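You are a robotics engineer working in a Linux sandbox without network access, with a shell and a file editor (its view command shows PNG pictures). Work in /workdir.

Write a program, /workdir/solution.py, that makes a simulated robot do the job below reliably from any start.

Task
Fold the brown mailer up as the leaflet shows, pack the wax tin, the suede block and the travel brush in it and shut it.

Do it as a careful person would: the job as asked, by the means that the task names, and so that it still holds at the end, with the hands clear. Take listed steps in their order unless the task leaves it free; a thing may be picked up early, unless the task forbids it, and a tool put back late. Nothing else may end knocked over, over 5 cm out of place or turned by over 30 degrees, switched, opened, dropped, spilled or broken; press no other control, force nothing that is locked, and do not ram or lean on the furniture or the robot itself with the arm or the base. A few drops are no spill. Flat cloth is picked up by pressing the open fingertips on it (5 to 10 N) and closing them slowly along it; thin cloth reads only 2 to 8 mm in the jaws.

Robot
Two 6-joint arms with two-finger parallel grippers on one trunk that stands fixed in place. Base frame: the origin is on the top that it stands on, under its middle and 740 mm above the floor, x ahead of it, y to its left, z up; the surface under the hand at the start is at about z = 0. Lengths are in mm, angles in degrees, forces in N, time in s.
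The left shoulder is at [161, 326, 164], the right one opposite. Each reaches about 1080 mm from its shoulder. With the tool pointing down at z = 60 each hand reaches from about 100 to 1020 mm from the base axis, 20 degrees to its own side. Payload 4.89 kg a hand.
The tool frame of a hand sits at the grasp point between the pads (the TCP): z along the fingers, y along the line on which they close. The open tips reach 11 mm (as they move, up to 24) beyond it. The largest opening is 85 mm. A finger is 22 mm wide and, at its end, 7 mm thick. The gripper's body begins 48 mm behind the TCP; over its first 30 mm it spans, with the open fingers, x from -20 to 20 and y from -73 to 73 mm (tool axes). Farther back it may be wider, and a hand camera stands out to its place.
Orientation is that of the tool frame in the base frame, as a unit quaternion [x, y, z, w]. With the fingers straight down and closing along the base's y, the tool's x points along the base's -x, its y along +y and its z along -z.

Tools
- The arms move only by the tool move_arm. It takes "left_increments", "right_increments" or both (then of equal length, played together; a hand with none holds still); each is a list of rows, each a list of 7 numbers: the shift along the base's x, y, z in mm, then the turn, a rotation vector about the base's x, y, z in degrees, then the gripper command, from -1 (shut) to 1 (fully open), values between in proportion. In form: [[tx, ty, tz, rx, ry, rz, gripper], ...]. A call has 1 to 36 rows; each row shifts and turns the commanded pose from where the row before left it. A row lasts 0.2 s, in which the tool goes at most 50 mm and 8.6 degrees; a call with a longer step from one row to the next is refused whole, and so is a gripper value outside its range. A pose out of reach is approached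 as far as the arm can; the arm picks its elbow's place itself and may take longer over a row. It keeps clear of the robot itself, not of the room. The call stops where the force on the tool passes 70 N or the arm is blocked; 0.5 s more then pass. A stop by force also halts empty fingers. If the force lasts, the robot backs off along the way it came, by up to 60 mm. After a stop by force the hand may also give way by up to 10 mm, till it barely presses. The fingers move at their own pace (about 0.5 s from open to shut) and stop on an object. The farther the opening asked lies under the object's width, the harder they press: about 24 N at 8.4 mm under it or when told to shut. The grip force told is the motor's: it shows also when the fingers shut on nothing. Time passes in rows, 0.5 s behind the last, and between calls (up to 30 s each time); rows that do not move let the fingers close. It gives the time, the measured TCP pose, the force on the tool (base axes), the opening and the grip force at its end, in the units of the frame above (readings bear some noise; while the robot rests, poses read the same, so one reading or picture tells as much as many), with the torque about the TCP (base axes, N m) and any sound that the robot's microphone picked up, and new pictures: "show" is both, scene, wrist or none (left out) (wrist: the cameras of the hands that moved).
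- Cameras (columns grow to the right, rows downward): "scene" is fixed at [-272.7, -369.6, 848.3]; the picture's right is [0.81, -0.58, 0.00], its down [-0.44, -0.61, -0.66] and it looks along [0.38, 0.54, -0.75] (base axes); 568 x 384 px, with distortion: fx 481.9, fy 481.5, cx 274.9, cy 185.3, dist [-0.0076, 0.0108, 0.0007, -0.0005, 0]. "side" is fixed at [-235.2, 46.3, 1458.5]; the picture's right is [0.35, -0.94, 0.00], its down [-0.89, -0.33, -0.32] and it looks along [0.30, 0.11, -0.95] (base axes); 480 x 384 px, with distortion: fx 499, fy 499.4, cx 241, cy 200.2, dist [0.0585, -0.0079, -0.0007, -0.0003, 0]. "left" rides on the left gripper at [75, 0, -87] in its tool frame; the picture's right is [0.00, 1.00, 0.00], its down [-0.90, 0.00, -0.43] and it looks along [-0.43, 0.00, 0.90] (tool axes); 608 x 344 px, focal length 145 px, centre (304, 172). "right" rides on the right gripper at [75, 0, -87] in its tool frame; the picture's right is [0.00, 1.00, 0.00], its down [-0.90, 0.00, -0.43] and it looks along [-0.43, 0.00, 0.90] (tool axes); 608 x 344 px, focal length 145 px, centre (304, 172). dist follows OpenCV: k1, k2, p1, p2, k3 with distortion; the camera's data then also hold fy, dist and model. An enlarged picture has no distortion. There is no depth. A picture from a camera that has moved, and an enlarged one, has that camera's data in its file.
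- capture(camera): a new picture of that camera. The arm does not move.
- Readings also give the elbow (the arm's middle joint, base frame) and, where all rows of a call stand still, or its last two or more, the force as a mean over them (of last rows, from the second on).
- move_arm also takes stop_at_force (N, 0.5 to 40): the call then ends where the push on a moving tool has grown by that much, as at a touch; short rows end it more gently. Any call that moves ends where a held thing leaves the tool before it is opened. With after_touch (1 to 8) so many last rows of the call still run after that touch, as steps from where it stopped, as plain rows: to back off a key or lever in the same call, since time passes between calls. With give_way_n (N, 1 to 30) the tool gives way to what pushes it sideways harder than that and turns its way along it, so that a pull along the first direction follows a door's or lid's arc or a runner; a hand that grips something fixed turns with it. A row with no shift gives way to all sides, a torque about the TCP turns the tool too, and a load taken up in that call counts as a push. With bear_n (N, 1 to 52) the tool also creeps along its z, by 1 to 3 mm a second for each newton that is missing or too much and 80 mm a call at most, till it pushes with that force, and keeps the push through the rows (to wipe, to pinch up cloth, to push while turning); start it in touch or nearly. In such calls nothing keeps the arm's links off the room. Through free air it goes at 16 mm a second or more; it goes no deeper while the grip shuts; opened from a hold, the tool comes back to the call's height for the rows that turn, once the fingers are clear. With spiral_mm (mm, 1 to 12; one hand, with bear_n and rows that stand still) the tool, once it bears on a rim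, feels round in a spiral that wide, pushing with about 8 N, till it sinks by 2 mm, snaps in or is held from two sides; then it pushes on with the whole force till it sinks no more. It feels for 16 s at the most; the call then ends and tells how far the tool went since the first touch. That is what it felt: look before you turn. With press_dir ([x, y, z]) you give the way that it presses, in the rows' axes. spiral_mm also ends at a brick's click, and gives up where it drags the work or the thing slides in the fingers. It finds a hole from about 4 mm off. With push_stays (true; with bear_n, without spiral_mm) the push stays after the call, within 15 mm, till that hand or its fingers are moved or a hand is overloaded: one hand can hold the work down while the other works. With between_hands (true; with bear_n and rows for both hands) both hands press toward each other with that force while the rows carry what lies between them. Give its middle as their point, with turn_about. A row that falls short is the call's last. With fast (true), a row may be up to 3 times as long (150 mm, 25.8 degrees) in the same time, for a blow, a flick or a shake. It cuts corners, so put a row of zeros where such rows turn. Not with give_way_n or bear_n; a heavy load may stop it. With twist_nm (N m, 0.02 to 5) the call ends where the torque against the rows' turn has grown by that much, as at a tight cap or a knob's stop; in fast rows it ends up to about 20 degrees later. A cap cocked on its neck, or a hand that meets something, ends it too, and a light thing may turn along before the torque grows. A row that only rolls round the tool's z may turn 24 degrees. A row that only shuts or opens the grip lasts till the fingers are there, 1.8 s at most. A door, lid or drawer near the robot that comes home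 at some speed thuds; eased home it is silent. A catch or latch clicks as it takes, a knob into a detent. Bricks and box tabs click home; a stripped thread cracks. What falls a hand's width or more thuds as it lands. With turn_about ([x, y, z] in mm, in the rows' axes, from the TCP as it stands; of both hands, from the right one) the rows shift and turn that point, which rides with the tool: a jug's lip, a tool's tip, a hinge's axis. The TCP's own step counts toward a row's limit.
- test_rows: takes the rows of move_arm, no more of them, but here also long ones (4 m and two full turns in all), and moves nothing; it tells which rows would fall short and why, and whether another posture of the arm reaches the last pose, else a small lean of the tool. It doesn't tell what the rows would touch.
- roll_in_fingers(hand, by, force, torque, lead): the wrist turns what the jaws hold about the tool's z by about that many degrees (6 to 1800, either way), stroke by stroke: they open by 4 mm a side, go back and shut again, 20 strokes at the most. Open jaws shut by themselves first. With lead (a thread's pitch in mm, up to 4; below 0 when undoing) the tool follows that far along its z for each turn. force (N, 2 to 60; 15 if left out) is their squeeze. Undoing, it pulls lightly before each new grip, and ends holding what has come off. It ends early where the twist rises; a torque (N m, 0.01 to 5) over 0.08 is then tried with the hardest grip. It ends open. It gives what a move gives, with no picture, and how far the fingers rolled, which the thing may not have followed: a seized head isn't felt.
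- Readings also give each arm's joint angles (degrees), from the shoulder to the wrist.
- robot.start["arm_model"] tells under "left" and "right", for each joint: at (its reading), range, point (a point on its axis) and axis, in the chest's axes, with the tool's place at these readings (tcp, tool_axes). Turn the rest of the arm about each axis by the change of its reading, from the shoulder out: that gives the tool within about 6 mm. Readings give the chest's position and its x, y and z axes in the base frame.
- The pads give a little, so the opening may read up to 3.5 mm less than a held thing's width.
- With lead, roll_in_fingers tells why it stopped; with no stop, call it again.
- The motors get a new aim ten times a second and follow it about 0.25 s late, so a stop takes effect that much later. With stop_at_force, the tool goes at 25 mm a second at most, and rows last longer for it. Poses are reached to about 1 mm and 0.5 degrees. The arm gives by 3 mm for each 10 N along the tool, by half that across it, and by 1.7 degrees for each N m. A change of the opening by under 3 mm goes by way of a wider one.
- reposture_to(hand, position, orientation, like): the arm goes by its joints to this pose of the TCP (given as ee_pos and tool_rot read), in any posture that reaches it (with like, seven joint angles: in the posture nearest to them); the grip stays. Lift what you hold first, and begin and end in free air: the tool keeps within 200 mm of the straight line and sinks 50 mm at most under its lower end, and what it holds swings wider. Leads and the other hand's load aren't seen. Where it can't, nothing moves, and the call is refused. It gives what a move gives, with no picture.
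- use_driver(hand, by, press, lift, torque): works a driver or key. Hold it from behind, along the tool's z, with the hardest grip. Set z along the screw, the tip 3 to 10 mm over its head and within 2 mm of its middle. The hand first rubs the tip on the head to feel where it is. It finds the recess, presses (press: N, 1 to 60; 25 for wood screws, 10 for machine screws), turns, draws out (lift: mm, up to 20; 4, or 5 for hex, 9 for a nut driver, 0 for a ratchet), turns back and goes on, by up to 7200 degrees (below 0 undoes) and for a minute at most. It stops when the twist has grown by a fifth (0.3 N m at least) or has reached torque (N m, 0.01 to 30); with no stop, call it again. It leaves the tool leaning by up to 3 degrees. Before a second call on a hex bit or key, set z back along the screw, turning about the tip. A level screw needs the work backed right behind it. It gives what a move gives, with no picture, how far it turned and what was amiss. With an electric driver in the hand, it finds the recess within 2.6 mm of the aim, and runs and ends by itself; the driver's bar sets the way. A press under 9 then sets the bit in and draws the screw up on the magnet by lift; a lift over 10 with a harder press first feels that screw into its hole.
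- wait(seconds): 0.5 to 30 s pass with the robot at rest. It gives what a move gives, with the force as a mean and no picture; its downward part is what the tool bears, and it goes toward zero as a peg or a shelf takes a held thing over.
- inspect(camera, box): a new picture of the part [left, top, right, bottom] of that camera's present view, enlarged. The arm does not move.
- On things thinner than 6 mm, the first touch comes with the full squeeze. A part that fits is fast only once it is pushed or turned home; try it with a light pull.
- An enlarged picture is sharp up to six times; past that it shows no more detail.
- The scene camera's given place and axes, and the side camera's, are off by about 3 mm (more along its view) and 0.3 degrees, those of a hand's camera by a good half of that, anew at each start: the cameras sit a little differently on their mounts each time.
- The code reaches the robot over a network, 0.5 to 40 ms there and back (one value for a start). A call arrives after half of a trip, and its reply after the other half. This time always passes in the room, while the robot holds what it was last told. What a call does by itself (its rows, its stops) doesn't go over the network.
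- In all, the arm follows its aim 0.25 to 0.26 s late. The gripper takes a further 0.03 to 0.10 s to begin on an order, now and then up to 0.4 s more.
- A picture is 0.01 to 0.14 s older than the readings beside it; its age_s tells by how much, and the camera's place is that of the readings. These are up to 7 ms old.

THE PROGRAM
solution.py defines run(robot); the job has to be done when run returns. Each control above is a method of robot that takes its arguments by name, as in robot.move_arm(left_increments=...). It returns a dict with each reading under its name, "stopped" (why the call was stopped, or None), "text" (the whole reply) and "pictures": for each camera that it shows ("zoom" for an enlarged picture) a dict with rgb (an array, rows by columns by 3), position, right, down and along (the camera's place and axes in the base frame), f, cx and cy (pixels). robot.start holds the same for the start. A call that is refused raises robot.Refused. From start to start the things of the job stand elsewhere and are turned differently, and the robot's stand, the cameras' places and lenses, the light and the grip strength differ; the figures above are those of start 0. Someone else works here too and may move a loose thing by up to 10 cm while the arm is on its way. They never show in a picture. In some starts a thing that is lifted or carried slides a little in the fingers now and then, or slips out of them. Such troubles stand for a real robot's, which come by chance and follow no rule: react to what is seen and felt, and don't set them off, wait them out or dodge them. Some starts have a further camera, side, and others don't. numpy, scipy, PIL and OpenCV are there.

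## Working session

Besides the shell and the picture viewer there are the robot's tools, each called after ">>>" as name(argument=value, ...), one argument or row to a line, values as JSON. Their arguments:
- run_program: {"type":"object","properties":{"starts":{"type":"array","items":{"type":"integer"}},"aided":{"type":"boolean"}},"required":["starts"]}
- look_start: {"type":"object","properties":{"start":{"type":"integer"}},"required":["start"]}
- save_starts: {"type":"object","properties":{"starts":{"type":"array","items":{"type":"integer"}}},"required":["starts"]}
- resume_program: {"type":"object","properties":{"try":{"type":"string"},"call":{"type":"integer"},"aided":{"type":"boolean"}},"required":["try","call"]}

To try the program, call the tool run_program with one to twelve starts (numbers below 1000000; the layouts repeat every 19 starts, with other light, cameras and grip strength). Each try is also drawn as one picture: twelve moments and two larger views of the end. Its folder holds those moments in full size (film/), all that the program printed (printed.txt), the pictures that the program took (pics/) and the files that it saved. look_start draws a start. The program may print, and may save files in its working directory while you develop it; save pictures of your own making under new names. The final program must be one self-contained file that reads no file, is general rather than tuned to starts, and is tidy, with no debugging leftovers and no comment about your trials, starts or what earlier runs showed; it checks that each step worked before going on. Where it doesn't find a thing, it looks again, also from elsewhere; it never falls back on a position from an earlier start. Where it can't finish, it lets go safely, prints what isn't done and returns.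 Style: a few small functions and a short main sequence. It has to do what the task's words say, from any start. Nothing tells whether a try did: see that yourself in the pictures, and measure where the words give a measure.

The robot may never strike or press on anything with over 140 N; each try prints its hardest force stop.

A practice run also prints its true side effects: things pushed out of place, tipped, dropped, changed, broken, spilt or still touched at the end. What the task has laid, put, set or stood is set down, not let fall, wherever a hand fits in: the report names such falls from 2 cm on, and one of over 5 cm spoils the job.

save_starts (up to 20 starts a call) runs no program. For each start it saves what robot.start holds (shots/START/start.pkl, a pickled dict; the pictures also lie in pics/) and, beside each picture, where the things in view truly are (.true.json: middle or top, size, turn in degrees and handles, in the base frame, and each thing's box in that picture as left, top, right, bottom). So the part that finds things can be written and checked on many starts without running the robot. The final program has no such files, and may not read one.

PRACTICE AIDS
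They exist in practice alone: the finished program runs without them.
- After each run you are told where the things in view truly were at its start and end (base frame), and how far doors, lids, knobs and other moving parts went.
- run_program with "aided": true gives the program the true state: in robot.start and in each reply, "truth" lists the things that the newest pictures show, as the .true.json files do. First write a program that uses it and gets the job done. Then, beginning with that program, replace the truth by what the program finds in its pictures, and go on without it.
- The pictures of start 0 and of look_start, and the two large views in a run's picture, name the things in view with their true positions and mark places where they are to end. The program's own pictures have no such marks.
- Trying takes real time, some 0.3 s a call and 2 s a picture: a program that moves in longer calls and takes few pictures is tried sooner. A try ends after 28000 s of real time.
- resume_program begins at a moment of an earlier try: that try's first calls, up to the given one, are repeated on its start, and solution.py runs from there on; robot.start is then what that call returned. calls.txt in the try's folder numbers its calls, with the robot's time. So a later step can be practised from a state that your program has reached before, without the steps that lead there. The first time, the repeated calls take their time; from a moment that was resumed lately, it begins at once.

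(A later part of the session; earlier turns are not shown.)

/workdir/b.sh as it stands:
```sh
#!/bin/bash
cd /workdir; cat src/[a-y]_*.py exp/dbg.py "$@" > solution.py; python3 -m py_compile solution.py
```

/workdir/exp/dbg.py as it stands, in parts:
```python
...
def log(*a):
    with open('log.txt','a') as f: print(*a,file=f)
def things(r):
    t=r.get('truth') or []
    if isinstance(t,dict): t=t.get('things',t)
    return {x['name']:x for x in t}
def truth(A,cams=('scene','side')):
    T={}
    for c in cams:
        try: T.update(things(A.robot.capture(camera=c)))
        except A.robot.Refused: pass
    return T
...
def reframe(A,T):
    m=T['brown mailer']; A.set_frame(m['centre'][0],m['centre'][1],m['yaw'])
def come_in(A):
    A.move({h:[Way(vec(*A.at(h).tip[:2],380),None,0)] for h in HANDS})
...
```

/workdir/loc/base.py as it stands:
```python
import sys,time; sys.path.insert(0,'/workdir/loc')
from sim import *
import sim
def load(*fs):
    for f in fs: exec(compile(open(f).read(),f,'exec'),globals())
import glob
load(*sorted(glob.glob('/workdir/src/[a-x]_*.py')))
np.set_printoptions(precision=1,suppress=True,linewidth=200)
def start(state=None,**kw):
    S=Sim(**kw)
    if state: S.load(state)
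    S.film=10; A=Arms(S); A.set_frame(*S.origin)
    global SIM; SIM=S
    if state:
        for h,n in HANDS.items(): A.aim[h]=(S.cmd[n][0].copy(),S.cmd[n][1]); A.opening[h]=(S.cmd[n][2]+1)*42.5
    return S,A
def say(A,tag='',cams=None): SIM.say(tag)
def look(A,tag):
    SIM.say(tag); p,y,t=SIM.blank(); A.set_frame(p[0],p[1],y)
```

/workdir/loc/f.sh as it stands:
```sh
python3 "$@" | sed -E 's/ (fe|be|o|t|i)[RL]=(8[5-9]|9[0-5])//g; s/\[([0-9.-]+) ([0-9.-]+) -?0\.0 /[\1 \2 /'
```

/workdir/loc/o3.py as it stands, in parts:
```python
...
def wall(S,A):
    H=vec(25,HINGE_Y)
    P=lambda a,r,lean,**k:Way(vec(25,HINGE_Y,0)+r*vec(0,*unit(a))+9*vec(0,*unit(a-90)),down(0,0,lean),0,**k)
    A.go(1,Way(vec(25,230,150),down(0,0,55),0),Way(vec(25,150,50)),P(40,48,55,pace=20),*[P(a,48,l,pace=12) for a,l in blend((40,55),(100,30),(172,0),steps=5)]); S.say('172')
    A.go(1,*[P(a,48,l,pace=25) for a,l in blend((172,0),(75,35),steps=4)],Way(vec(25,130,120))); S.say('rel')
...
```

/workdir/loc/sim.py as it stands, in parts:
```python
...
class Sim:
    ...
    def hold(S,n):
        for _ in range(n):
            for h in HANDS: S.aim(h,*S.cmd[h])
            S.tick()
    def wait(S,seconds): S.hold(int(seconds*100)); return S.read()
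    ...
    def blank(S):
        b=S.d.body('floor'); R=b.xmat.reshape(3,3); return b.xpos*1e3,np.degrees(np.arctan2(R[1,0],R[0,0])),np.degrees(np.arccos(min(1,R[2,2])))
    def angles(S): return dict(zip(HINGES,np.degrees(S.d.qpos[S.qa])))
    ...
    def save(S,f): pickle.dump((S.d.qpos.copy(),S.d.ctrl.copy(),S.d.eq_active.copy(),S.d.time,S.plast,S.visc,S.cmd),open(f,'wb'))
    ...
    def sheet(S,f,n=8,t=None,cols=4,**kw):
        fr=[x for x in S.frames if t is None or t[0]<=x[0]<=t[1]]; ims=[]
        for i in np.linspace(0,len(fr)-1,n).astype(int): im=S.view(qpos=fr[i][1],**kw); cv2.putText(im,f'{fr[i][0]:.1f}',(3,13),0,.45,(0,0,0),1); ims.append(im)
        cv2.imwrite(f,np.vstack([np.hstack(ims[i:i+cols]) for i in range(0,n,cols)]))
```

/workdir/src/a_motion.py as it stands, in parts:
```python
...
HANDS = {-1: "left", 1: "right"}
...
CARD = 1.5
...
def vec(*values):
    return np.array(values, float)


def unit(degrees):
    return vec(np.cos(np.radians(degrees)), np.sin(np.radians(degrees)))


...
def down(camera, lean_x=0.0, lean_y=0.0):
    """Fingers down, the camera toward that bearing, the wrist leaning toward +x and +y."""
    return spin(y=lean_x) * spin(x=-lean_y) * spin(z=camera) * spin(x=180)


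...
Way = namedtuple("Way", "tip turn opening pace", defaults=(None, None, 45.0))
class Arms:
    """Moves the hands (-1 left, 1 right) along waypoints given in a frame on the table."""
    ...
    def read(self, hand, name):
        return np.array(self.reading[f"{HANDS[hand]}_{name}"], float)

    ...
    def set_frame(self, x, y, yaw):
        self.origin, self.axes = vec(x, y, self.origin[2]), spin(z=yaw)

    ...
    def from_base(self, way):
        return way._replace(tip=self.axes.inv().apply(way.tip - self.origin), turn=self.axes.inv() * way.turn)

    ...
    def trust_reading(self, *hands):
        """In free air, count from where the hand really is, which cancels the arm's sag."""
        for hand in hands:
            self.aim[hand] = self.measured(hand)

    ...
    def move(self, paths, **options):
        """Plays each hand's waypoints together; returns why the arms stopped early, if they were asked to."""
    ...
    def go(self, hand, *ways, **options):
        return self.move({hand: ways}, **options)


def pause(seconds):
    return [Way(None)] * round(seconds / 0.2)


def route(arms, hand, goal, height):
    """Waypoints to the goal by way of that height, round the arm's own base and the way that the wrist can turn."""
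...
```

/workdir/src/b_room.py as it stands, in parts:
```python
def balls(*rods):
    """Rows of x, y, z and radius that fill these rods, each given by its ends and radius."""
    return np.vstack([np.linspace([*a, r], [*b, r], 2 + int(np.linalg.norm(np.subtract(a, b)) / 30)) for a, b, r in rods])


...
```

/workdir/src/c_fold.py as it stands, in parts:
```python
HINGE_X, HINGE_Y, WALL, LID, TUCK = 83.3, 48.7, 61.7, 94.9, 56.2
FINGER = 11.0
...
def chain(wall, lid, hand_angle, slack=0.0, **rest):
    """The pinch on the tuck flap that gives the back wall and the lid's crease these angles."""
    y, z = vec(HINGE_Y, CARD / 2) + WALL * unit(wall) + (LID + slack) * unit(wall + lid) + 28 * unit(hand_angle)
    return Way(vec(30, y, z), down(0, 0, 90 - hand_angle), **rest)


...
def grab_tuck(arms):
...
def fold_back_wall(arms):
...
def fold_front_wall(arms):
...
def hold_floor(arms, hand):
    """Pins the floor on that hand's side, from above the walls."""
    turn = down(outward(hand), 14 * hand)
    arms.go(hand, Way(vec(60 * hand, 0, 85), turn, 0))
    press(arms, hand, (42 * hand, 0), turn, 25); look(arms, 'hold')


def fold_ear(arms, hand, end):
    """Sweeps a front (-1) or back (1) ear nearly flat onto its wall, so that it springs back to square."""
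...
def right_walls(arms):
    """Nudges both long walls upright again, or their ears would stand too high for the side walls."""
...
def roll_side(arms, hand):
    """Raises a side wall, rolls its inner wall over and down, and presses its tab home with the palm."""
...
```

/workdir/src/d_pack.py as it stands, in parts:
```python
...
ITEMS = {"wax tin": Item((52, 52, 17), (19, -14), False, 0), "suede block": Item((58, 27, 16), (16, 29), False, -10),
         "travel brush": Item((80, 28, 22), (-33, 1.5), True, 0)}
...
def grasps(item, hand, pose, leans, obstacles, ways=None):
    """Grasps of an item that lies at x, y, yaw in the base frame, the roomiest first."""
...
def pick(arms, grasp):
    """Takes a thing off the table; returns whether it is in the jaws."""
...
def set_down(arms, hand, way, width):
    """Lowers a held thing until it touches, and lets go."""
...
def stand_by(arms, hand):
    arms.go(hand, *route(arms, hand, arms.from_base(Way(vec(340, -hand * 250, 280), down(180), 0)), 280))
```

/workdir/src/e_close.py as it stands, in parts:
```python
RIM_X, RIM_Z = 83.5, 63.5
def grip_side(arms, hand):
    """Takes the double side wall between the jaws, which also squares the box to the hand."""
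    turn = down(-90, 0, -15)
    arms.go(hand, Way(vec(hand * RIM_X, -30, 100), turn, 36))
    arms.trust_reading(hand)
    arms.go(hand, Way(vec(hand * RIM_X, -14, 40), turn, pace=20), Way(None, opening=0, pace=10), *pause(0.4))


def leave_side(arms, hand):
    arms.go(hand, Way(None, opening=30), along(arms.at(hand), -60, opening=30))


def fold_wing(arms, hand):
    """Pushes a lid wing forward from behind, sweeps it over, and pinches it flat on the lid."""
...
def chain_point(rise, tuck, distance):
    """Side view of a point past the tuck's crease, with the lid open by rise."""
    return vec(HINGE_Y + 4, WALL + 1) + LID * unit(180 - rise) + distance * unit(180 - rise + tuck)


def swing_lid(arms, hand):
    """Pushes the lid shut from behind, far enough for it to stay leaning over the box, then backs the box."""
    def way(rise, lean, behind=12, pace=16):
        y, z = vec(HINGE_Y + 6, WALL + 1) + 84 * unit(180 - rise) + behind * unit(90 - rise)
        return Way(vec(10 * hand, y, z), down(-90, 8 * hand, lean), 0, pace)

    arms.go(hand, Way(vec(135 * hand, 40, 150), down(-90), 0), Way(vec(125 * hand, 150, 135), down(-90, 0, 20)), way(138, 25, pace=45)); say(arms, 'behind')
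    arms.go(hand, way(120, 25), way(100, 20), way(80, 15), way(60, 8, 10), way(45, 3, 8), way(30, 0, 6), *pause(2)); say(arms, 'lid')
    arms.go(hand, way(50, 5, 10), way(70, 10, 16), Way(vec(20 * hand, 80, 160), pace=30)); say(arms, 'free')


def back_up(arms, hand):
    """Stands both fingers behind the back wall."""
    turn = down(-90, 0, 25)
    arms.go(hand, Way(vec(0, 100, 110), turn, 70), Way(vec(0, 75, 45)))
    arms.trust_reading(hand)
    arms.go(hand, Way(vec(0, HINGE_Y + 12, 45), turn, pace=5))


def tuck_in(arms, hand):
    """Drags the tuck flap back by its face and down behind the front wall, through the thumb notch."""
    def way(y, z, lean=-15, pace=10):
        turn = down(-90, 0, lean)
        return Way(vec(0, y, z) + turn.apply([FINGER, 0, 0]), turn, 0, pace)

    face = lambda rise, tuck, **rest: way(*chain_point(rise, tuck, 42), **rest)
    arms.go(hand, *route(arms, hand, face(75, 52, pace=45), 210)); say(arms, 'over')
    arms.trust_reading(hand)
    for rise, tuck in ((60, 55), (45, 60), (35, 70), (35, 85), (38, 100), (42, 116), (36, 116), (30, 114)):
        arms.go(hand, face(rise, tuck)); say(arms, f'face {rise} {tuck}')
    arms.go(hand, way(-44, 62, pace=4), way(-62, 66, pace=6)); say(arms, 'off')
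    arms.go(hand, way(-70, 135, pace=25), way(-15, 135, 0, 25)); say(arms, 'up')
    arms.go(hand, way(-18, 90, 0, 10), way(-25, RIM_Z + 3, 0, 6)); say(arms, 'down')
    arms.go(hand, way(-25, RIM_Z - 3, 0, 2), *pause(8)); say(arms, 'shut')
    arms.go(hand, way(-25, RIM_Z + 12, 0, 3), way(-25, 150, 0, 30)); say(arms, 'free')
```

```bash
cd /workdir; paste runs/026_start10/calls.txt runs/028_start10/calls.txt | sed -n '140,152p'; cut -c1-200 runs/026_start10/log.txt | head -12; cat exp/g2.py
```

```text
140 190.1 s move_arm	140 190.1 s move_arm
141 190.2 s capture	141 190.1 s capture
142 190.2 s capture	142 190.2 s capture
143 191.1 s move_arm	143 191.1 s move_arm
144 197.1 s move_arm	144 196.9 s move_arm
145 197.1 s capture	145 196.9 s capture
146 197.1 s capture	146 196.9 s capture
147 198.5 s move_arm	147 198.7 s move_arm
148 199.4 s move_arm	148 199.7 s move_arm
149 200.2 s move_arm	149 200.4 s move_arm
150 200.9 s move_arm	150 201.1 s move_arm
151 201.6 s move_arm	151 201.9 s move_arm
152 203.8 s move_arm	152 204.0 s move_arm
pre t=173.3 [247 -11 1 -89 0] front=89 back=82 lid=-37 tuck=44 feL=96
catch t=179.6  |l F[ -2.5 -11.3  35.9] e[ 0.8 -0.9  9.6] |r F[13.4  4.3  0.8] e[4.  2.9 0.2]
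lift t=181.3  |l36 |r F[12.7  2.9  2.2] e[3.  3.5 1.8]
up t=183.3 [248 -11 2 -89 1] tR=11 iR=53 front=89 back=82 lid=-37 feL=96 |l35
hold t=190.1 [249 -10 1 -89 0] feL=96 front=88 back=82 iR=22 lid=-37 |l21
roll t=197.1 [250 -9 1 -88 0] iR=125 oR=90 tR=54 feL=96 front=88 back=82 |l22 |r F[-1.9 -2.3  3.3] e[-1.2  2.   0.8] o6.2
down t=199.4  |l20 |r30 o6.8
down t=200.2  |l21 |r35 o6.8
down t=200.9  |l22 |r40 o6.8
down t=201.6  |l21 |r50 o6.8 ~heard: click
free t=203.8 [250 -9 1 -88 0] feL=96 tR=86 front=88 back=82 iR=93 oR=90 |l21 o20.2
pre t=207.6 [249 -9 1 -88 0] feL=96 front=88 back=82 lid=-37 tuck=43 tR=86
def run(robot):
    A=Arms(robot); A.set_frame(242,-13,-88); A.opening={-1:0,1:0}
    A.aim[-1]=(A.aim[-1][0]-[0,0,8],A.aim[-1][1])
    try:
        fold_ear(A,1,-1); fold_ear(A,1,1)
        hold_floor(A,1); A.go(-1,Way(vec(-60,0,85))); fold_ear(A,-1,1); fold_ear(A,-1,-1)
        roll_side(A,-1); roll_side(A,1)
        A.move({h:[Way(vec(60*h,0,85)),Way(vec(130*h,0,160),down(-90))] for h in HANDS}); say(A,'end',('scene','side','left','right'))
    except Failed as e: log('FAILED',e); say(A,'end',('scene','side','left','right'))
```

```bash
cd /workdir/loc; cat > q2.py <<'E'
from base import *
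S,A=start('s5.pk'); look(A,'s')
A.go(-1,Way(vec(-150,-20,170))); A.go(1,Way(vec(130,-10,135)))
swing_lid(A,1); look(A,'l'); back_up(A,1); tuck_in(A,-1); S.hold(300); say(A,'end'); S.save('s6.pk')
S.sheet('v.png',az=-160,el=15,at=(0,0,90),span=300,n=12,t=(S.frames[-1][0]-33,S.frames[-1][0]-13))
E
bash f.sh q2.py
```

```text
s t=267.7 [241.8 -10.0 -89.2 0] front=87 back=85 lid=-28 tuck=43 wR=98 wL=98 | 
behind t=271.6 [241.8 -10.0 -89.2 0] front=87 back=85 lid=-28 tuck=43 wR=97 wL=98 | 
lid t=276.5 [176.9 -10.8 -91.2 0] front=86 back=91 lid=11 tuck=43 wR=97 wL=98 | R.finger>lid:0 R.pad>lid:2 R.spring>tuck:3 R.spring>lid:17
free t=278.6 [176.8 -10.8 -91.2 0] front=86 back=91 lid=-11 tuck=43 wR=97 wL=98 | R.spring>lid:1 R.spring>tuck:1
l t=278.6 [176.8 -10.8 -91.2 0] front=86 back=91 lid=-11 tuck=43 wR=97 wL=98 | 
over t=285.9 [176.8 -10.8 -91.2 0] front=86 back=91 lid=5 tuck=45 wR=97 wL=97 | R.cam>tuck:1 !Lmast=20
face 60 55 t=287.2 [176.8 -10.8 -91.2 0] front=86 back=91 lid=5 tuck=45 wR=97 wL=97 |  !Lmast=-9
face 45 60 t=288.5 [176.8 -10.8 -91.2 0] front=86 back=91 lid=5 tuck=45 wR=97 wL=97 |  !Lmast=-30
face 35 70 t=289.6 [176.8 -10.8 -91.2 0] front=86 back=91 lid=5 tuck=45 wR=97 wL=97 |  !Lmast=-36
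face 35 85 t=290.5 [176.8 -10.8 -91.2 0] front=86 back=91 lid=5 tuck=45 wR=97 wL=97 |  !Lmast=-34
face 38 100 t=291.4 [176.8 -10.8 -91.2 0] front=86 back=91 lid=5 tuck=45 wR=97 wL=97 |  !Lmast=-28
face 42 116 t=292.3 [176.8 -10.8 -91.2 0] front=86 back=91 lid=5 tuck=45 wR=97 wL=97 |  !Lmast=-17
face 36 116 t=293.0 [176.8 -10.8 -91.2 0] front=86 back=91 lid=5 tuck=45 wR=97 wL=97 |  !Lmast=-14
face 30 114 t=293.7 [176.8 -10.8 -91.2 0] front=86 back=91 lid=5 tuck=45 wR=97 wL=97 |  !Lmast=-18
off t=295.6 [176.8 -10.8 -91.2 0] front=86 back=91 lid=5 tuck=45 wR=97 wL=97 |  !Lmast=-37
up t=297.3 [176.8 -10.8 -91.2 0] front=86 back=91 lid=5 tuck=45 wR=97 wL=97 | R.cam>tuck:0 !Lmast=-37
down t=299.8 [176.8 -10.8 -91.2 0] front=86 back=91 tuck=72 wR=97 wL=97 | R.cam>tuck:1 L.palm>tuck:1 L.box>right.cam:2 L.box>tuck:2 !Lmast=23 !arms=4
shut t=309.4 [176.8 -10.8 -91.2 0] front=86 back=91 tuck=80 wR=97 wL=97 | L.palm>tuck:0 L.box>tuck:1 L.box>right.cam:2 !Lmast=22 !arms=8
free t=311.5 [176.8 -10.8 -91.2 0] front=86 back=91 tuck=62 wR=97 wL=97 | L.box>tuck:1 L.box>right.cam:1 R.cam>tuck:0 !Lmast=22 !arms=8
end t=314.5 [176.8 -10.8 -91.2 0] front=86 back=91 tuck=62 wR=97 wL=97 | 
```

View /workdir/loc/v.png

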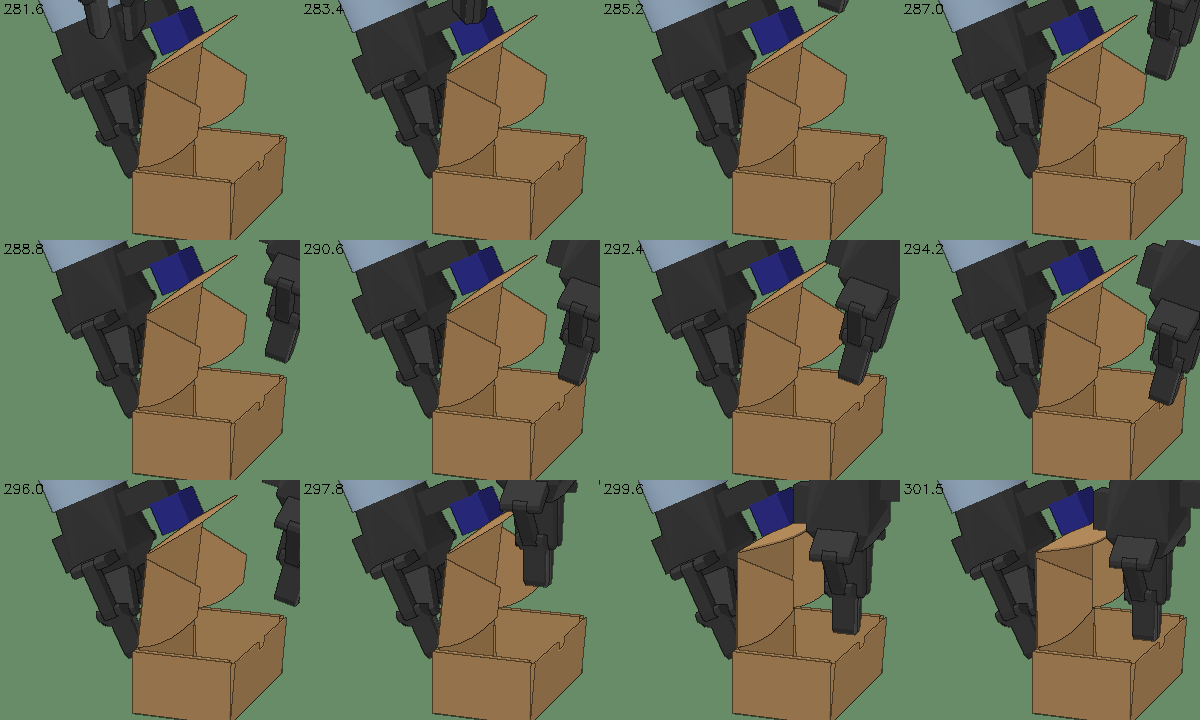

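```bash
cd /workdir; python3 - <<'E'
s=open('/workdir/src/e_close.py').read()
i=s.index('def swing_lid'); j=s.index('def tuck_in')
s=s[:i]+'''def swing_lid(arms):
    """The left hand pushes the lid over the box; the right one holds the side wall until the wing comes, then backs the box."""
    def way(rise, pace=16):
        return Way(vec(0, *chain_point(rise, 50, 26) + 9 * unit(120 - rise)), down(-90), 0, pace)

    arms.go(-1, Way(vec(-60, 60, 235), down(-90), 0), Way(vec(0, 150, 215)), way(146, 30)); say(arms, 'behind')
    arms.go(-1, *(way(rise) for rise in (130, 115, 100, 88))); say(arms, 'lid')
    arms.go(1, Way(None, opening=30), Way(vec(RIM_X, -40, 85)), Way(vec(170, -20, 110))); say(arms, 'let go')
    arms.go(-1, *(way(rise) for rise in (75, 60, 45, 35)), *pause(1)); say(arms, 'lid')
    arms.go(-1, way(50), way(70), Way(vec(-60, -40, 215))); say(arms, 'free')


def back_up(arms):
    """Stands both fingers behind the back wall."""
    turn = down(-90, 0, 40)
    arms.go(1, Way(vec(160, 100, 110), turn, 70), Way(vec(0, 100, 70)), Way(vec(0, 75, 45)))
    arms.trust_reading(1)
    arms.go(1, Way(vec(0, HINGE_Y + 11, 45), turn, pace=5))


'''+s[j:]
open('/workdir/src/e_close.py','w').write(s)
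E
cd loc; cat > q1.py <<'E'
from base import *
S,A=start('s4.pk'); look(A,'s')
grip_side(A,-1); fold_wing(A,1); leave_side(A,-1)
A.go(1,Way(vec(130,-30,130),down(-90))); look(A,'s'); grip_side(A,1); fold_wing(A,-1); S.save('s5.pk')
E
cat > q2.py <<'E'
from base import *
S,A=start('s5.pk'); look(A,'s')
swing_lid(A); look(A,'l'); back_up(A); tuck_in(A,-1); S.hold(300); say(A,'end'); S.save('s6.pk')
S.sheet('v.png',az=-175,el=10,at=(0,0,90),span=300,n=12,t=(S.frames[-1][0]-31,S.frames[-1][0]-13))
E
bash f.sh q1.py | tail -1; bash f.sh q2.py
```

```text
free t=266.5 [241.7 -10.0 -89.2 0] front=87 back=85 lid=-28 tuck=43 wR=98 wL=98 | L.pad>lid:4 L.pad>wL:6 R.pad>oR:16 R.pad>iR:23 L.spring>lid:1 L.spring>tuck:0
s t=266.6 [241.8 -10.0 -89.2 0] front=87 back=85 lid=-28 tuck=43 wR=98 wL=98 | R.pad>oR:12 R.pad>iR:9
behind t=270.7 [242.0 -10.0 -89.2 0] front=87 back=85 lid=-28 tuck=43 wR=97 wL=98 | R.pad>oR:16 R.pad>iR:24
lid t=273.0 [241.9 -9.9 -89.2 0] front=87 back=91 tuck=45 wR=97 wL=98 | R.pad>oR:15 R.pad>iR:24 L.pad>tuck:1
let go t=274.7 [241.9 -10.0 -89.2 0] front=87 back=91 tuck=45 wR=97 wL=98 | L.pad>tuck:1 R.pad>oR:11 R.pad>iR:12
lid t=277.8 [241.9 -10.0 -89.2 0] front=86 back=91 lid=51 tuck=47 wR=97 wL=98 | L.pad>tuck:1
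free t=279.7 [241.9 -10.0 -89.2 0] front=86 back=91 lid=30 tuck=46 wR=97 wL=98 | L.pad>tuck:0
l t=279.7 [241.9 -10.0 -89.2 0] front=86 back=91 lid=30 tuck=46 wR=97 wL=98 | 
over t=285.2 [241.9 -10.0 -89.2 0] front=86 back=91 lid=30 tuck=46 wR=97 wL=97 | 
face 60 55 t=286.5 [241.9 -10.0 -89.2 0] front=86 back=91 lid=37 tuck=46 wR=97 wL=97 | 
face 45 60 t=287.8 [241.9 -10.0 -89.2 0] front=86 back=91 lid=51 tuck=47 wR=97 wL=97 | L.pad>tuck:0
face 35 70 t=288.9 [242.9 -10.0 -89.2 0] front=86 back=91 lid=64 tuck=51 wR=97 wL=97 | L.pad>tuck:1 !Lmast=25
face 35 85 t=289.8 [244.8 -10.0 -89.2 0] front=86 back=91 lid=71 tuck=50 wR=97 wL=97 | L.pad>tuck:1 R.pad>back:1
face 38 100 t=290.7 [245.1 -10.0 -89.2 0] front=86 back=91 lid=76 tuck=47 wR=97 wL=97 | R.pad>back:1 L.pad>tuck:2
face 42 116 t=291.6 [244.9 -10.0 -89.2 0] front=86 back=91 lid=77 tuck=46 wR=97 wL=97 | R.pad>back:1 L.pad>tuck:1
face 36 116 t=292.3 [244.9 -10.0 -89.2 0] front=86 back=91 lid=82 tuck=45 wR=97 wL=97 | R.pad>back:1 L.pad>tuck:0 L.pad>lid:1
face 30 114 t=293.0 [244.9 -10.0 -89.2 0] front=89 back=91 lid=87 tuck=41 wR=97 wL=97 | R.pad>back:0 L.pad>lid:2
off t=294.9 [244.8 -10.0 -89.2 0] front=91 back=91 lid=81 tuck=39 wR=97 wL=97 | R.pad>back:1 L.pad>lid:4 L.pad>tuck:2 !Lmast=18
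up t=296.6 [244.8 -10.0 -89.2 0] front=91 back=91 lid=54 tuck=39 wR=97 wL=97 | R.pad>back:0 !Lmast=19
down t=299.1 [244.7 -10.0 -89.2 0] front=91 back=91 lid=87 tuck=39 wR=97 wL=97 | R.pad>back:0 L.pad>tuck:1 L.pad>lid:1
shut t=308.7 [244.7 -10.0 -89.2 0] front=91 back=91 lid=89 tuck=35 wR=97 wL=97 | L.pad>lid:5
free t=310.8 [244.7 -10.0 -89.2 0] front=91 back=91 lid=55 tuck=35 wR=97 wL=97 | L.pad>lid:5
end t=313.8 [244.7 -10.0 -89.2 0] front=91 back=91 lid=55 tuck=35 wR=97 wL=97 | 
```

View /workdir/loc/v.png

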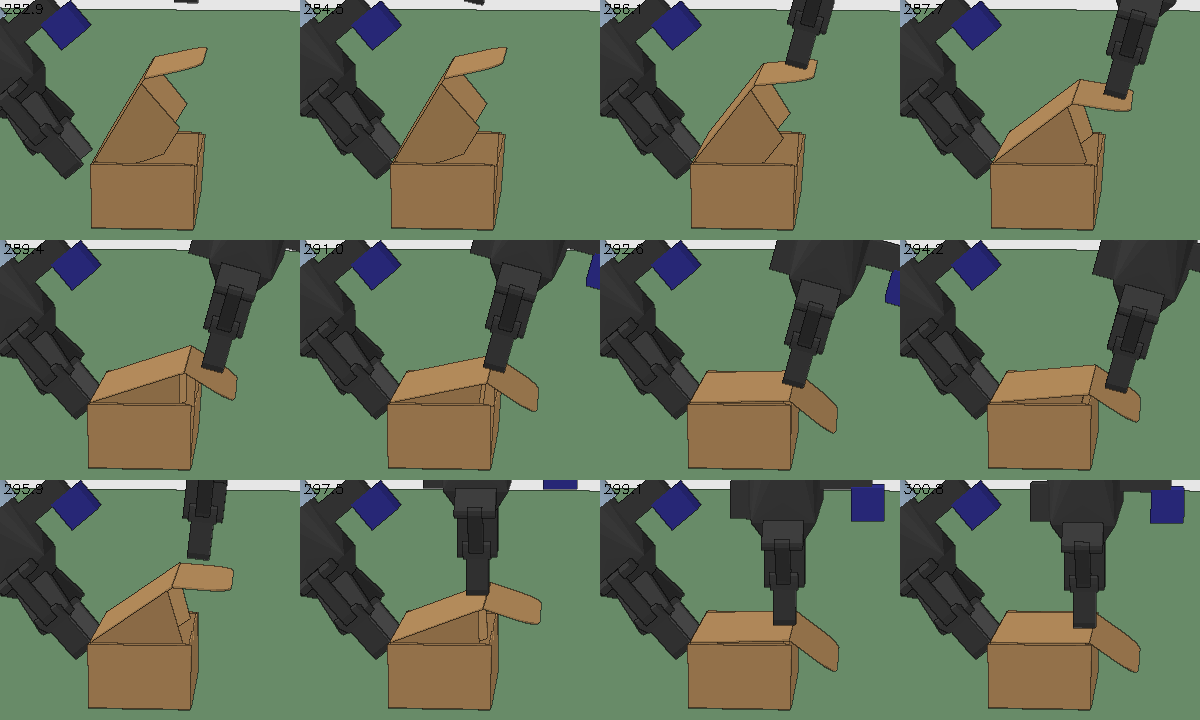

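```bash
cd /workdir; python3 - <<'E'
s=open('/workdir/src/e_close.py').read()
i=s.index('def swing_lid')
s=s[:i]+'''def swing_lid(arms):
    """The left hand pushes the lid over the box; the right one holds the side wall until the wing comes."""
    def way(rise, pace=16):
        return Way(vec(0, *chain_point(rise, 46, 22) + 9 * unit(120 - rise)), down(-90), 0, pace)

    arms.go(-1, Way(vec(-60, 60, 235), down(-90), 0), Way(vec(0, 150, 215)), way(146, 30)); say(arms, 'behind')
    arms.go(-1, *(way(rise) for rise in (130, 115, 100, 88))); say(arms, 'lid')
    arms.go(1, Way(None, opening=30), Way(vec(RIM_X, -40, 85)), Way(vec(170, -20, 110))); say(arms, 'let go')
    arms.go(-1, *(way(rise) for rise in (75, 60, 45, 30, 14)), *pause(1)); say(arms, 'lid')
    arms.go(-1, way(30), way(50), way(65), Way(vec(-60, -60, 215))); say(arms, 'free')


def back_up(arms):
    """Stands both fingers behind the top of the back wall."""
    turn = down(-90, 0, 40)
    arms.go(1, Way(vec(160, 100, 110), turn, 70), Way(vec(0, 100, 75)), Way(vec(0, 75, 50)))
    arms.trust_reading(1)
    arms.go(1, Way(vec(0, HINGE_Y + 9, 50), turn, pace=5))


def finger_edge(y, z, lean, pace=10, above=0):
    """The waypoint that brings the back of the shut fingers to y and z, at that distance above their tips."""
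    turn = down(-90, 0, lean)
    return Way(vec(0, y, z) + turn.apply([FINGER, 0, above]), turn, 0, pace)


def crease_tuck(arms):
    """Catches the tuck flap's edge in the step above the fingertips, and bends it well past square."""
    step = lambda y, z, lean, pace=10: finger_edge(y, z, lean, pace, 39)
    arms.go(-1, step(-100, 225, 5, 45), step(-100, 150, 5, 30)); say(arms, 'before')
    for point in (-66, 148, 5), (-50, 118, 5), (-32, 106, 0), (-20, 86, -12):
        arms.go(-1, step(*point)); say(arms, 'hook')
    arms.go(-1, step(-32, 106, 0), step(-60, 112, 0), step(-95, 125, 0, 16), step(-95, 215, 0, 45)); say(arms, 'free')


def tuck_in(arms):
    """Drags the tuck flap back by its face and down behind the front wall, through the thumb notch."""
    face = lambda rise, tuck, pace=10: finger_edge(*chain_point(rise, tuck, 44), -8, pace)
    arms.go(-1, face(75, 62, 30)); say(arms, 'over')
    arms.trust_reading(-1)
    for rise, tuck in ((60, 66), (48, 72), (40, 84), (40, 100), (42, 116), (36, 116), (30, 114)):
        arms.go(-1, face(rise, tuck)); say(arms, f'face {rise} {tuck}')
    arms.go(-1, finger_edge(-44, 62, -8, 4), finger_edge(-62, 66, -8, 6)); say(arms, 'off')
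    arms.go(-1, finger_edge(-66, 135, 0, 25), finger_edge(-15, 135, 0, 25)); say(arms, 'up')


def press_lid(arms):
    top = lambda z, pace: Way(vec(0, -30, z), down(-90), 0, pace)
    arms.go(-1, top(125, 25), top(90, 10), top(RIM_Z + 3, 6)); say(arms, 'down')
    arms.go(-1, top(RIM_Z - 3, 2), *pause(8)); say(arms, 'shut')
    arms.go(-1, top(RIM_Z + 12, 3), top(150, 30)); say(arms, 'free')
'''
open('/workdir/src/e_close.py','w').write(s)
E
cd loc; cat > q2.py <<'E'
from base import *
S,A=start('s5.pk'); look(A,'s')
swing_lid(A); look(A,'l'); back_up(A); t=S.d.time; crease_tuck(A); tuck_in(A); t1=S.d.time; press_lid(A); S.hold(300); say(A,'end'); S.save('s6.pk')
S.sheet('v.png',az=-175,el=10,at=(0,0,90),span=300,n=16,t=(t+2,t1),W=280,H=220)
E
bash f.sh q2.py | sed 's/ w[RL]=9.//g'
```

```text
s t=266.6 [241.8 -10.0 -89.2 0] front=87 back=85 lid=-28 tuck=43 | R.pad>oR:12 R.pad>iR:9
behind t=270.7 [242.0 -10.0 -89.2 0] front=87 back=85 lid=-28 tuck=43 | R.pad>oR:16 R.pad>iR:24
lid t=272.8 [241.9 -9.9 -89.2 0] front=87 back=91 tuck=44 | R.pad>oR:15 R.pad>iR:23 L.pad>tuck:1
let go t=274.5 [241.9 -10.0 -89.2 0] front=87 back=91 tuck=44 | L.pad>tuck:1 R.pad>oR:11 R.pad>iR:8
lid t=278.0 [242.7 -9.9 -89.2 0] front=86 back=91 lid=75 tuck=45 | L.pad>tuck:1
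free t=280.5 [242.9 -9.9 -89.2 0] front=86 back=91 lid=44 tuck=45 | L.pad>tuck:0
l t=280.5 [242.9 -9.9 -89.2 0] front=86 back=91 lid=44 tuck=45 | 
before t=286.2 [242.9 -9.9 -89.2 0] front=86 back=91 lid=44 tuck=45 | 
hook t=287.5 [243.0 -9.9 -89.2 0] front=86 back=90 lid=39 tuck=46 | 
hook t=288.8 [243.0 -9.9 -89.2 0] front=86 back=89 lid=34 tuck=88 | R.pad>back:1 L.pad>tuck:1 L.follower>tuck:1 L.spring>tuck:1
hook t=289.9 [243.1 -9.9 -89.2 0] front=86 back=89 lid=33 tuck=115 | R.pad>back:2 L.spring>tuck:2 L.pad>tuck:1
hook t=291.0 [243.1 -9.9 0.7 -89.2 1] front=86 back=80 lid=54 tuck=115 | R.pad>back:11 L.spring>tuck:11
free t=293.7 [239.5 -10.0 -89.2 0] front=86 back=87 lid=44 tuck=63 | R.pad>back:11 L.spring>tuck:11 L.pad>tuck:0 !Lmast=22
over t=294.8 [239.5 -10.0 -89.2 0] front=86 back=87 lid=44 tuck=63 | 
face 60 66 t=296.1 [239.5 -10.0 -89.2 0] front=86 back=87 lid=44 tuck=63 | 
face 48 72 t=297.2 [239.5 -10.0 -89.2 0] front=86 back=87 lid=51 tuck=64 | L.pad>tuck:1
face 40 84 t=298.3 [239.6 -10.0 -89.2 0] front=86 back=87 lid=60 tuck=79 | R.pad>back:0 L.pad>tuck:1
face 40 100 t=299.2 [240.0 -10.0 -89.2 0] front=86 back=87 lid=60 tuck=100 | R.pad>back:1 L.pad>tuck:1
face 42 116 t=300.1 [240.2 -10.0 -89.2 0] front=86 back=85 lid=61 tuck=115 | R.pad>back:3 L.pad>tuck:2
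face 36 116 t=300.8 [240.2 -10.0 -89.2 0] front=86 back=85 lid=67 tuck=115 | R.pad>back:3 L.pad>tuck:2
face 30 114 t=301.5 [240.2 -10.0 -89.2 0] front=86 back=86 lid=72 tuck=116 | R.pad>back:3 L.pad>tuck:2
off t=303.4 [240.1 -10.0 -89.2 0] front=80 back=87 lid=71 tuck=93 | R.pad>back:2 L.pad>tuck:1
up t=305.1 [240.0 -10.0 -89.2 0] front=80 back=87 lid=69 tuck=92 | 
down t=307.4 [240.0 -10.0 -89.2 0] front=80 back=87 lid=91 tuck=86 | R.pad>back:1 L.pad>lid:1
shut t=317.0 [240.0 -10.0 -89.2 0] front=80 back=87 lid=95 tuck=83 | L.pad>lid:1
free t=319.1 [240.0 -10.0 -89.2 0] front=80 back=87 lid=95 tuck=83 | L.pad>lid:0
end t=322.1 [240.0 -10.0 -89.2 0] front=80 back=87 lid=95 tuck=84 | 
```

View /workdir/loc/v.png

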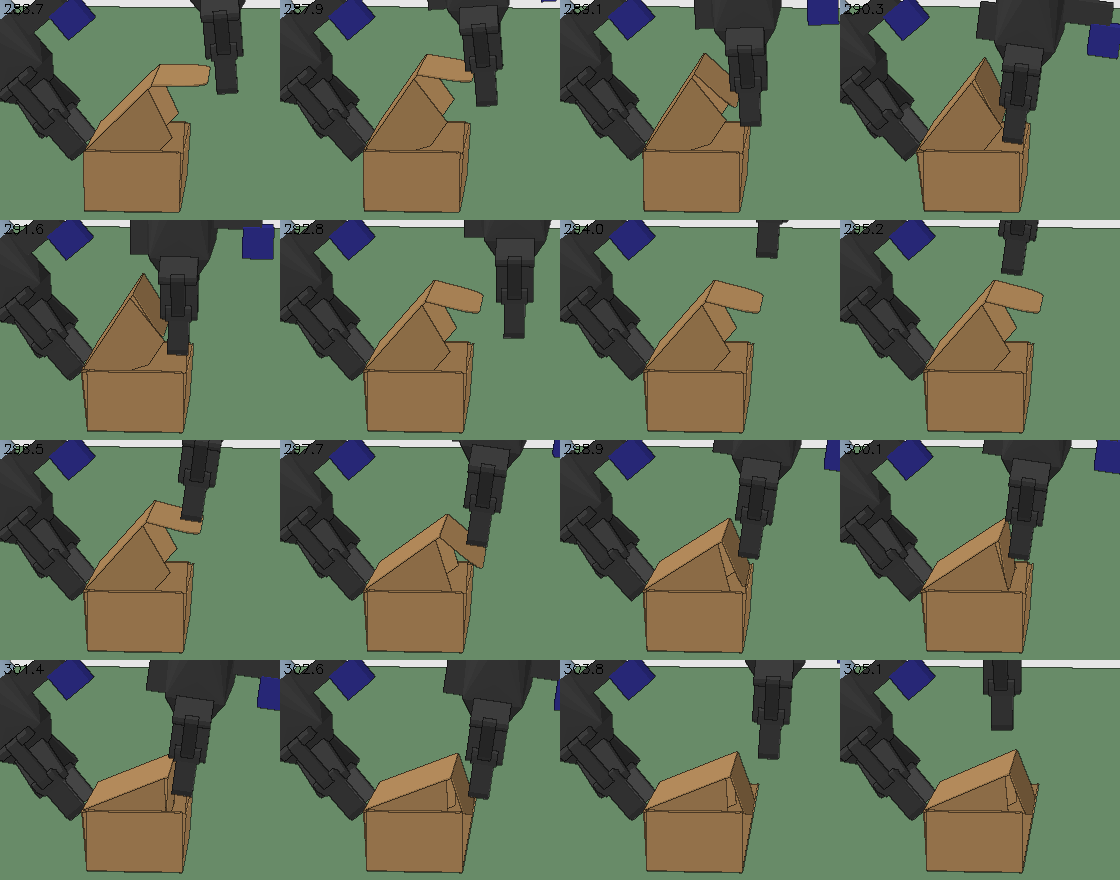

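```bash
cd /workdir; grep -n " 33[3-4]\.\| 378\." runs/028_start10/calls.txt | head -12 | tr '\n' ';'; ls runs/028_start10/pics | grep -v json | sed -n '1,200p' | tr '\n' ' ' | cut -c1-1500
```

```text
236:236 333.5 s move_arm;237:237 333.5 s capture;238:238 333.6 s capture;239:239 333.6 s capture;240:240 333.6 s capture;241:241 333.7 s capture;242:242 333.7 s capture;243:243 333.7 s capture;261:261 378.1 s move_arm;262:262 378.1 s capture;263:263 378.1 s capture;264:264 378.2 s capture;223_right.png 224_scene.png 225_side.png 226_left.png 227_right.png 236_scene.png 237_side.png 238_left.png 239_right.png 247_scene.png 248_side.png 249_right.png 250_scene.png 251_side.png 252_left.png 253_right.png 263_scene.png 264_side.png 265_left.png 266_right.png 275_scene.png 276_side.png 277_left.png 278_scene.png 279_side.png 280_left.png 281_right.png 290_scene.png 291_side.png 292_left.png 293_right.png 302_scene.png 303_side.png 304_right.png 307_scene.png 308_side.png 311_scene.png 312_side.png 314_scene.png 315_side.png 317_scene.png 318_side.png 320_scene.png 321_side.png 323_scene.png 324_side.png 326_scene.png 327_side.png 329_scene.png 330_side.png 333_scene.png 334_side.png 338_scene.png 339_side.png 341_scene.png 342_side.png 344_scene.png 345_side.png 347_scene.png 348_side.png 350_scene.png 351_side.png 353_scene.png 354_side.png 356_scene.png 357_side.png 358_left.png 359_right.png 
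```

```bash
cd /workdir; python3 - <<E
import cv2,numpy as np
d='runs/028_start10/pics/'
ims=[cv2.resize(cv2.imread(d+f)[100:300,184:424],None,fx=2,fy=2,interpolation=cv2.INTER_CUBIC) for f in('265_left.png','277_left.png','304_right.png')]
cv2.imwrite('v.png',np.hstack(ims))
E
```

```text
(no output)
```

View /workdir/v.png

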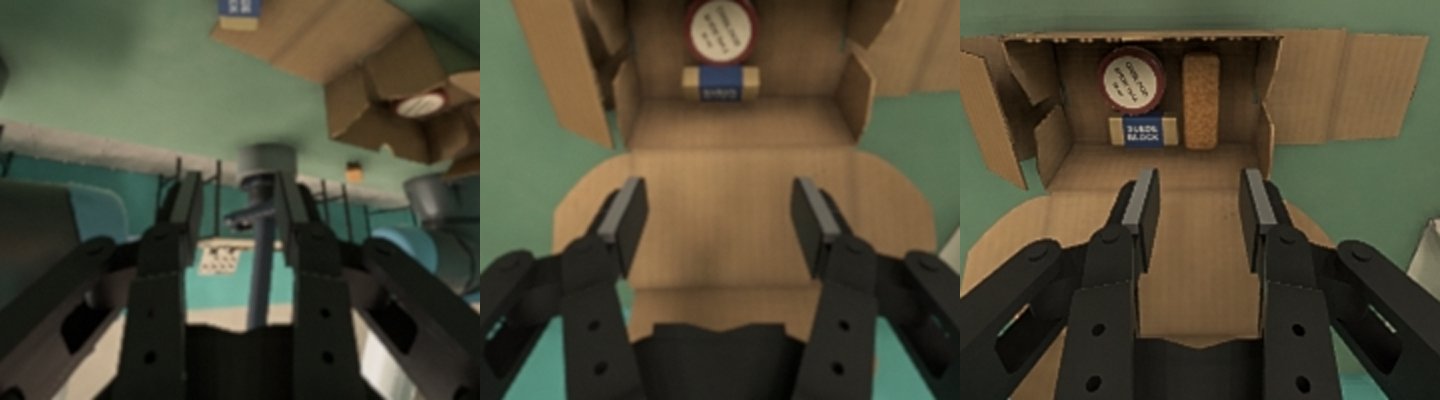

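```bash
cd /workdir; python3 - <<'E'
s=open('/workdir/src/e_close.py').read()
s=s.replace('''    for point in (-66, 148, 5), (-50, 118, 5), (-32, 106, 0), (-20, 86, -12):
        arms.go(-1, step(*point)); say(arms, 'hook')
    arms.go(-1, step(-32, 106, 0), step(-60, 112, 0),''','''    arms.go(-1, step(-66, 148, 5)); say(arms, 'hook')
    arms.go(-1, step(-50, 118, 5), step(-31, 106, 0), *pause(3)); say(arms, 'hook')
    arms.go(-1, step(-60, 112, 0),''')
s=s.replace('''    for rise, tuck in ((60, 66), (48, 72), (40, 84), (40, 100), (42, 116), (36, 116), (30, 114)):
        arms.go(-1, face(rise, tuck)); say(arms, f'face {rise} {tuck}')
''','''    arms.go(-1, face(60, 66), face(50, 72), face(47, 84)); say(arms, 'face')
    arms.go(-1, face(48, 100), face(48, 112)); say(arms, 'face')
    arms.go(-1, face(40, 113), face(30, 112)); say(arms, 'face')
''')
s=s.replace('''    arms.go(-1, top(125, 25), top(90, 10), top(RIM_Z + 3, 6)); say(arms, 'down')
    arms.go(-1, top(RIM_Z - 3, 2), *pause(8)); say(arms, 'shut')
    arms.go(-1, top(RIM_Z + 12, 3), top(150, 30)); say(arms, 'free')''','''    arms.go(-1, top(125, 25), top(90, 10), top(RIM_Z + 5, 6)); say(arms, 'down')
    arms.trust_reading(-1)
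    arms.go(-1, top(RIM_Z - 1, 2), *pause(8)); say(arms, 'shut')
    arms.go(-1, top(RIM_Z + 12, 3), top(90, 30)); say(arms, 'free')
    front = lambda y, z, pace: Way(vec(-35, y, z), down(-90), 0, pace)
    arms.go(-1, front(-85, 85, 45), front(-85, 48, 25), front(-60, 48, 5), *pause(4)); say(arms, 'front')
    arms.go(-1, front(-80, 48, 10), front(-80, 150, 45)); say(arms, 'free')''')
open('/workdir/src/e_close.py','w').write(s)
E
cd loc; cat > q3.py <<'E'
from base import *
import base,sys
def one(seed):
    r=np.random.default_rng(seed); mu=r.uniform(.25,.5); S,A=start('s5.pk',mu=mu); S.film=None; out=[]
    def say(A,tag='',cams=None):
        if tag in('face','hook','off','free'): a=S.angles(); out.append(f"{tag[:2]} {a['lid']+a['back']-90:.0f}/{a['tuck']:.0f}")
    base.say=say
    def look():
        p,y,t=S.blank(); e=r.normal(0,1.5,3); A.set_frame(p[0]+e[0],p[1]+e[1],y+e[2]); return e
    look(); swing_lid(A); e=look(); back_up(A); crease_tuck(A); tuck_in(A); press_lid(A); S.hold(300); a=S.angles()
    return f"mu{mu:.2f} e{e} "+' '.join(out)+' | '+' '.join(f'{k}={a[k]:.0f}' for k in('front','back','lid','tuck','wR'))+f' f{S.fmax:.0f}'
from multiprocessing import Pool
for o in Pool(2).imap(one,range(10)): print(o)
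E
time python3 q3.py
```

```text
mu0.41 e[-0.8  0.5  2. ] fr 45/46 ho 38/49 ho 32/115 fr 43/64 fa 50/77 fa 51/115 fa 69/115 of 72/95 fr 91/87 fr 91/88 | front=90 back=90 lid=91 tuck=88 wR=97 f5
mu0.38 e[ 1.4  0.7 -0.8] fr 46/45 ho 38/46 ho 32/115 fr 42/64 fa 51/75 fa 52/115 fa 70/115 of 71/94 fr 91/86 fr 91/88 | front=90 back=90 lid=91 tuck=88 wR=97 f5
mu0.32 e[ 2.7  1.7 -0.5] fr 45/46 ho 37/46 ho 32/115 fr 42/64 fa 53/72 fa 54/115 fa 66/115 of 66/95 fr 73/52 fr 56/66 | front=91 back=91 lid=55 tuck=66 wR=97 f9
mu0.27 e[-0.7 -0.3 -3. ] fr 45/45 ho 37/45 ho 32/115 fr 42/64 fa 55/68 fa 63/95 fa 80/90 of 73/69 fr 74/51 fr 56/64 | front=91 back=91 lid=55 tuck=64 wR=97 f17
mu0.49 e[-2.5 -0.  -0.9] fr 45/46 ho 40/56 ho 37/115 fr 43/64 fa 49/80 fa 49/115 fa 67/115 of 70/95 fr 91/87 fr 91/88 | front=90 back=90 lid=91 tuck=88 wR=96 f6
mu0.45 e[ 1.7  0.2 -0.8] fr 45/45 ho 39/49 ho 32/115 fr 43/64 fa 49/80 fa 49/115 fa 67/115 of 70/94 fr 91/86 fr 91/88 | front=90 back=90 lid=91 tuck=88 wR=97 f5
mu0.38 e[1.5 2.  1. ] fr 46/46 ho 38/47 ho 32/115 fr 42/64 fa 51/76 fa 52/115 fa 69/115 of 71/94 fr 91/86 fr 91/88 | front=90 back=90 lid=91 tuck=88 wR=97 f5
mu0.41 e[-0.7 -1.5  0.1] fr 45/45 ho 39/49 ho 32/115 fr 43/64 fa 51/76 fa 52/115 fa 70/115 of 72/95 fr 91/87 fr 91/88 | front=90 back=90 lid=91 tuck=88 wR=97 f5
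mu0.33 e[-3.5 -0.3 -1.4] fr 45/45 ho 39/45 ho 32/115 fr 42/64 fa 53/72 fa 55/115 fa 68/115 of 69/96 fr 91/88 fr 91/89 | front=90 back=90 lid=90 tuck=89 wR=97 f6
mu0.47 e[ 1.7 -0.7  0.6] fr 45/46 ho 39/55 ho 35/115 fr 43/64 fa 49/80 fa 49/115 fa 67/115 of 70/93 fr 91/85 fr 91/88 | front=90 back=90 lid=91 tuck=88 wR=96 f6
real	1m28.579s
user	2m46.301s
sys	0m1.172s
```

```bash
cd /workdir; sed -i 's/face(40, 113), face(30, 112))/face(40, 113), face(30, 112), finger_edge(-36, 58, -8, 5))/; s/arms.go(-1, finger_edge(-44, 62, -8, 4), finger_edge(-62, 66, -8, 6))/arms.go(-1, finger_edge(-44, 58, -8, 4), finger_edge(-62, 62, -8, 6))/' src/e_close.py
cat > exp/h2.py <<'E'
def pose_of(A,name):
    t=truth(A,('scene','side'))
    if name not in t: t=truth(A,('left','right'))
    if name in t: LAST[name]=t[name]
    t=LAST[name]; return vec(*t['centre'][:2],t['yaw'])
LAST={}
def tray(A):
    come_in(A)
    A.go(-1,*route(A,-1,Way(vec(15,135,60),down(180,-10,-25),0),250)); A.go(1,*route(A,1,Way(vec(30,279,60),down(90),0),250))
    grab_tuck(A)
    A.set_frame(240,-10,-90); A.move({1:[chain(0,0,58,pace=20)],-1:[Way(vec(-62,-30,50),down(-90,-15,-15))]}); look(A,'dragged')
    fold_back_wall(A); fold_front_wall(A)
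    A.go(-1,Way(vec(-45,15,85)))
    hold_floor(A,-1); fold_ear(A,1,-1); fold_ear(A,1,1)
    hold_floor(A,1); A.go(-1,Way(vec(-60,0,85))); fold_ear(A,-1,1); fold_ear(A,-1,-1)
    hold_floor(A,-1); A.go(1,Way(vec(50,0,85))); right_walls(A)
    roll_side(A,1); roll_side(A,-1)
    A.move({h:[Way(vec(70*h,0,85)),Way(vec(130*h,0,160),down(-90))] for h in HANDS}); look(A,'TRAY')
def pack(A):
    OB=balls(((200,-70,30),(300,-70,30),45),((200,50,30),(300,50,30),45),((370,-110,150),(370,90,150),45))
    for name,it in ITEMS.items():
        p=pose_of(A,name); hand=1 if p[1]<0 else -1; stand_by(A,-hand)
        g=grasps(it,hand,p,[it.lean],OB,[it.across])[0]; log(name,p,round(g.room))
        if g.room<10:
            g=grasps(it,hand,p,[0,-20,20,-32,32,-42,42],OB)[0]; log('stage',round(g.room),g.lean,g.width,pick(A,g))
            s=grasps(ITEMS['wax tin'],hand,(260,-hand*200,0),[g.lean],OB)[0]
            set_down(A,hand,A.from_base(s.way),g.width)
            p=pose_of(A,name); g=grasps(it,hand,p,[it.lean],OB,[it.across])[0]; log(name,p,round(g.room))
        log(pick(A,g))
        set_down(A,hand,Way(vec(*it.place,g.way.tip[2]+CARD),down(-90,0,it.lean)),g.width); T=truth(A,[HANDS[hand]])
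        if name in T: log(A.axes.inv().apply(np.array(T[name]['centre'])-A.origin),T[name]['yaw'])
    A.go(1,*route(A,1,Way(vec(150,0,160),down(-90),0),200)); A.go(-1,*route(A,-1,Way(vec(-110,-20,160),down(-90),0),200))
def wings(A):
    look(A,'PACKED'); grip_side(A,-1); fold_wing(A,1); leave_side(A,-1)
    A.go(1,Way(vec(130,-30,130),down(-90))); look(A,'s'); grip_side(A,1); fold_wing(A,-1); look(A,'WINGS')
def shut(A):
    swing_lid(A); look(A,'l'); back_up(A); crease_tuck(A); tuck_in(A); press_lid(A)
    A.go(1,Way(vec(0,100,80)),Way(vec(150,100,200))); A.robot.wait(seconds=10)
def run(robot):
    A=Arms(robot); LAST.update(things(robot.start)); reframe(A,LAST)
    try: tray(A); pack(A); wings(A); shut(A)
    except Failed as e: log('FAILED',e)
    say(A,'end',('scene','side','left','right'))
E
cat > lg.sh <<'E'
#!/bin/bash
# lg.sh RUN [grep pattern]
cat /workdir/runs/$1*/log.txt | sed -E 's/ (o|t|i)[RL]=(8[5-9]|9[0-5])//g; s/ ~stops so far.*//; s/ 1 (-?[0-9]+) 0\]/ \1]/' | grep -E "${2:-.}" | cut -c1-190
E
chmod +x lg.sh; ./b.sh exp/h2.py
```

```text
(no output)
```

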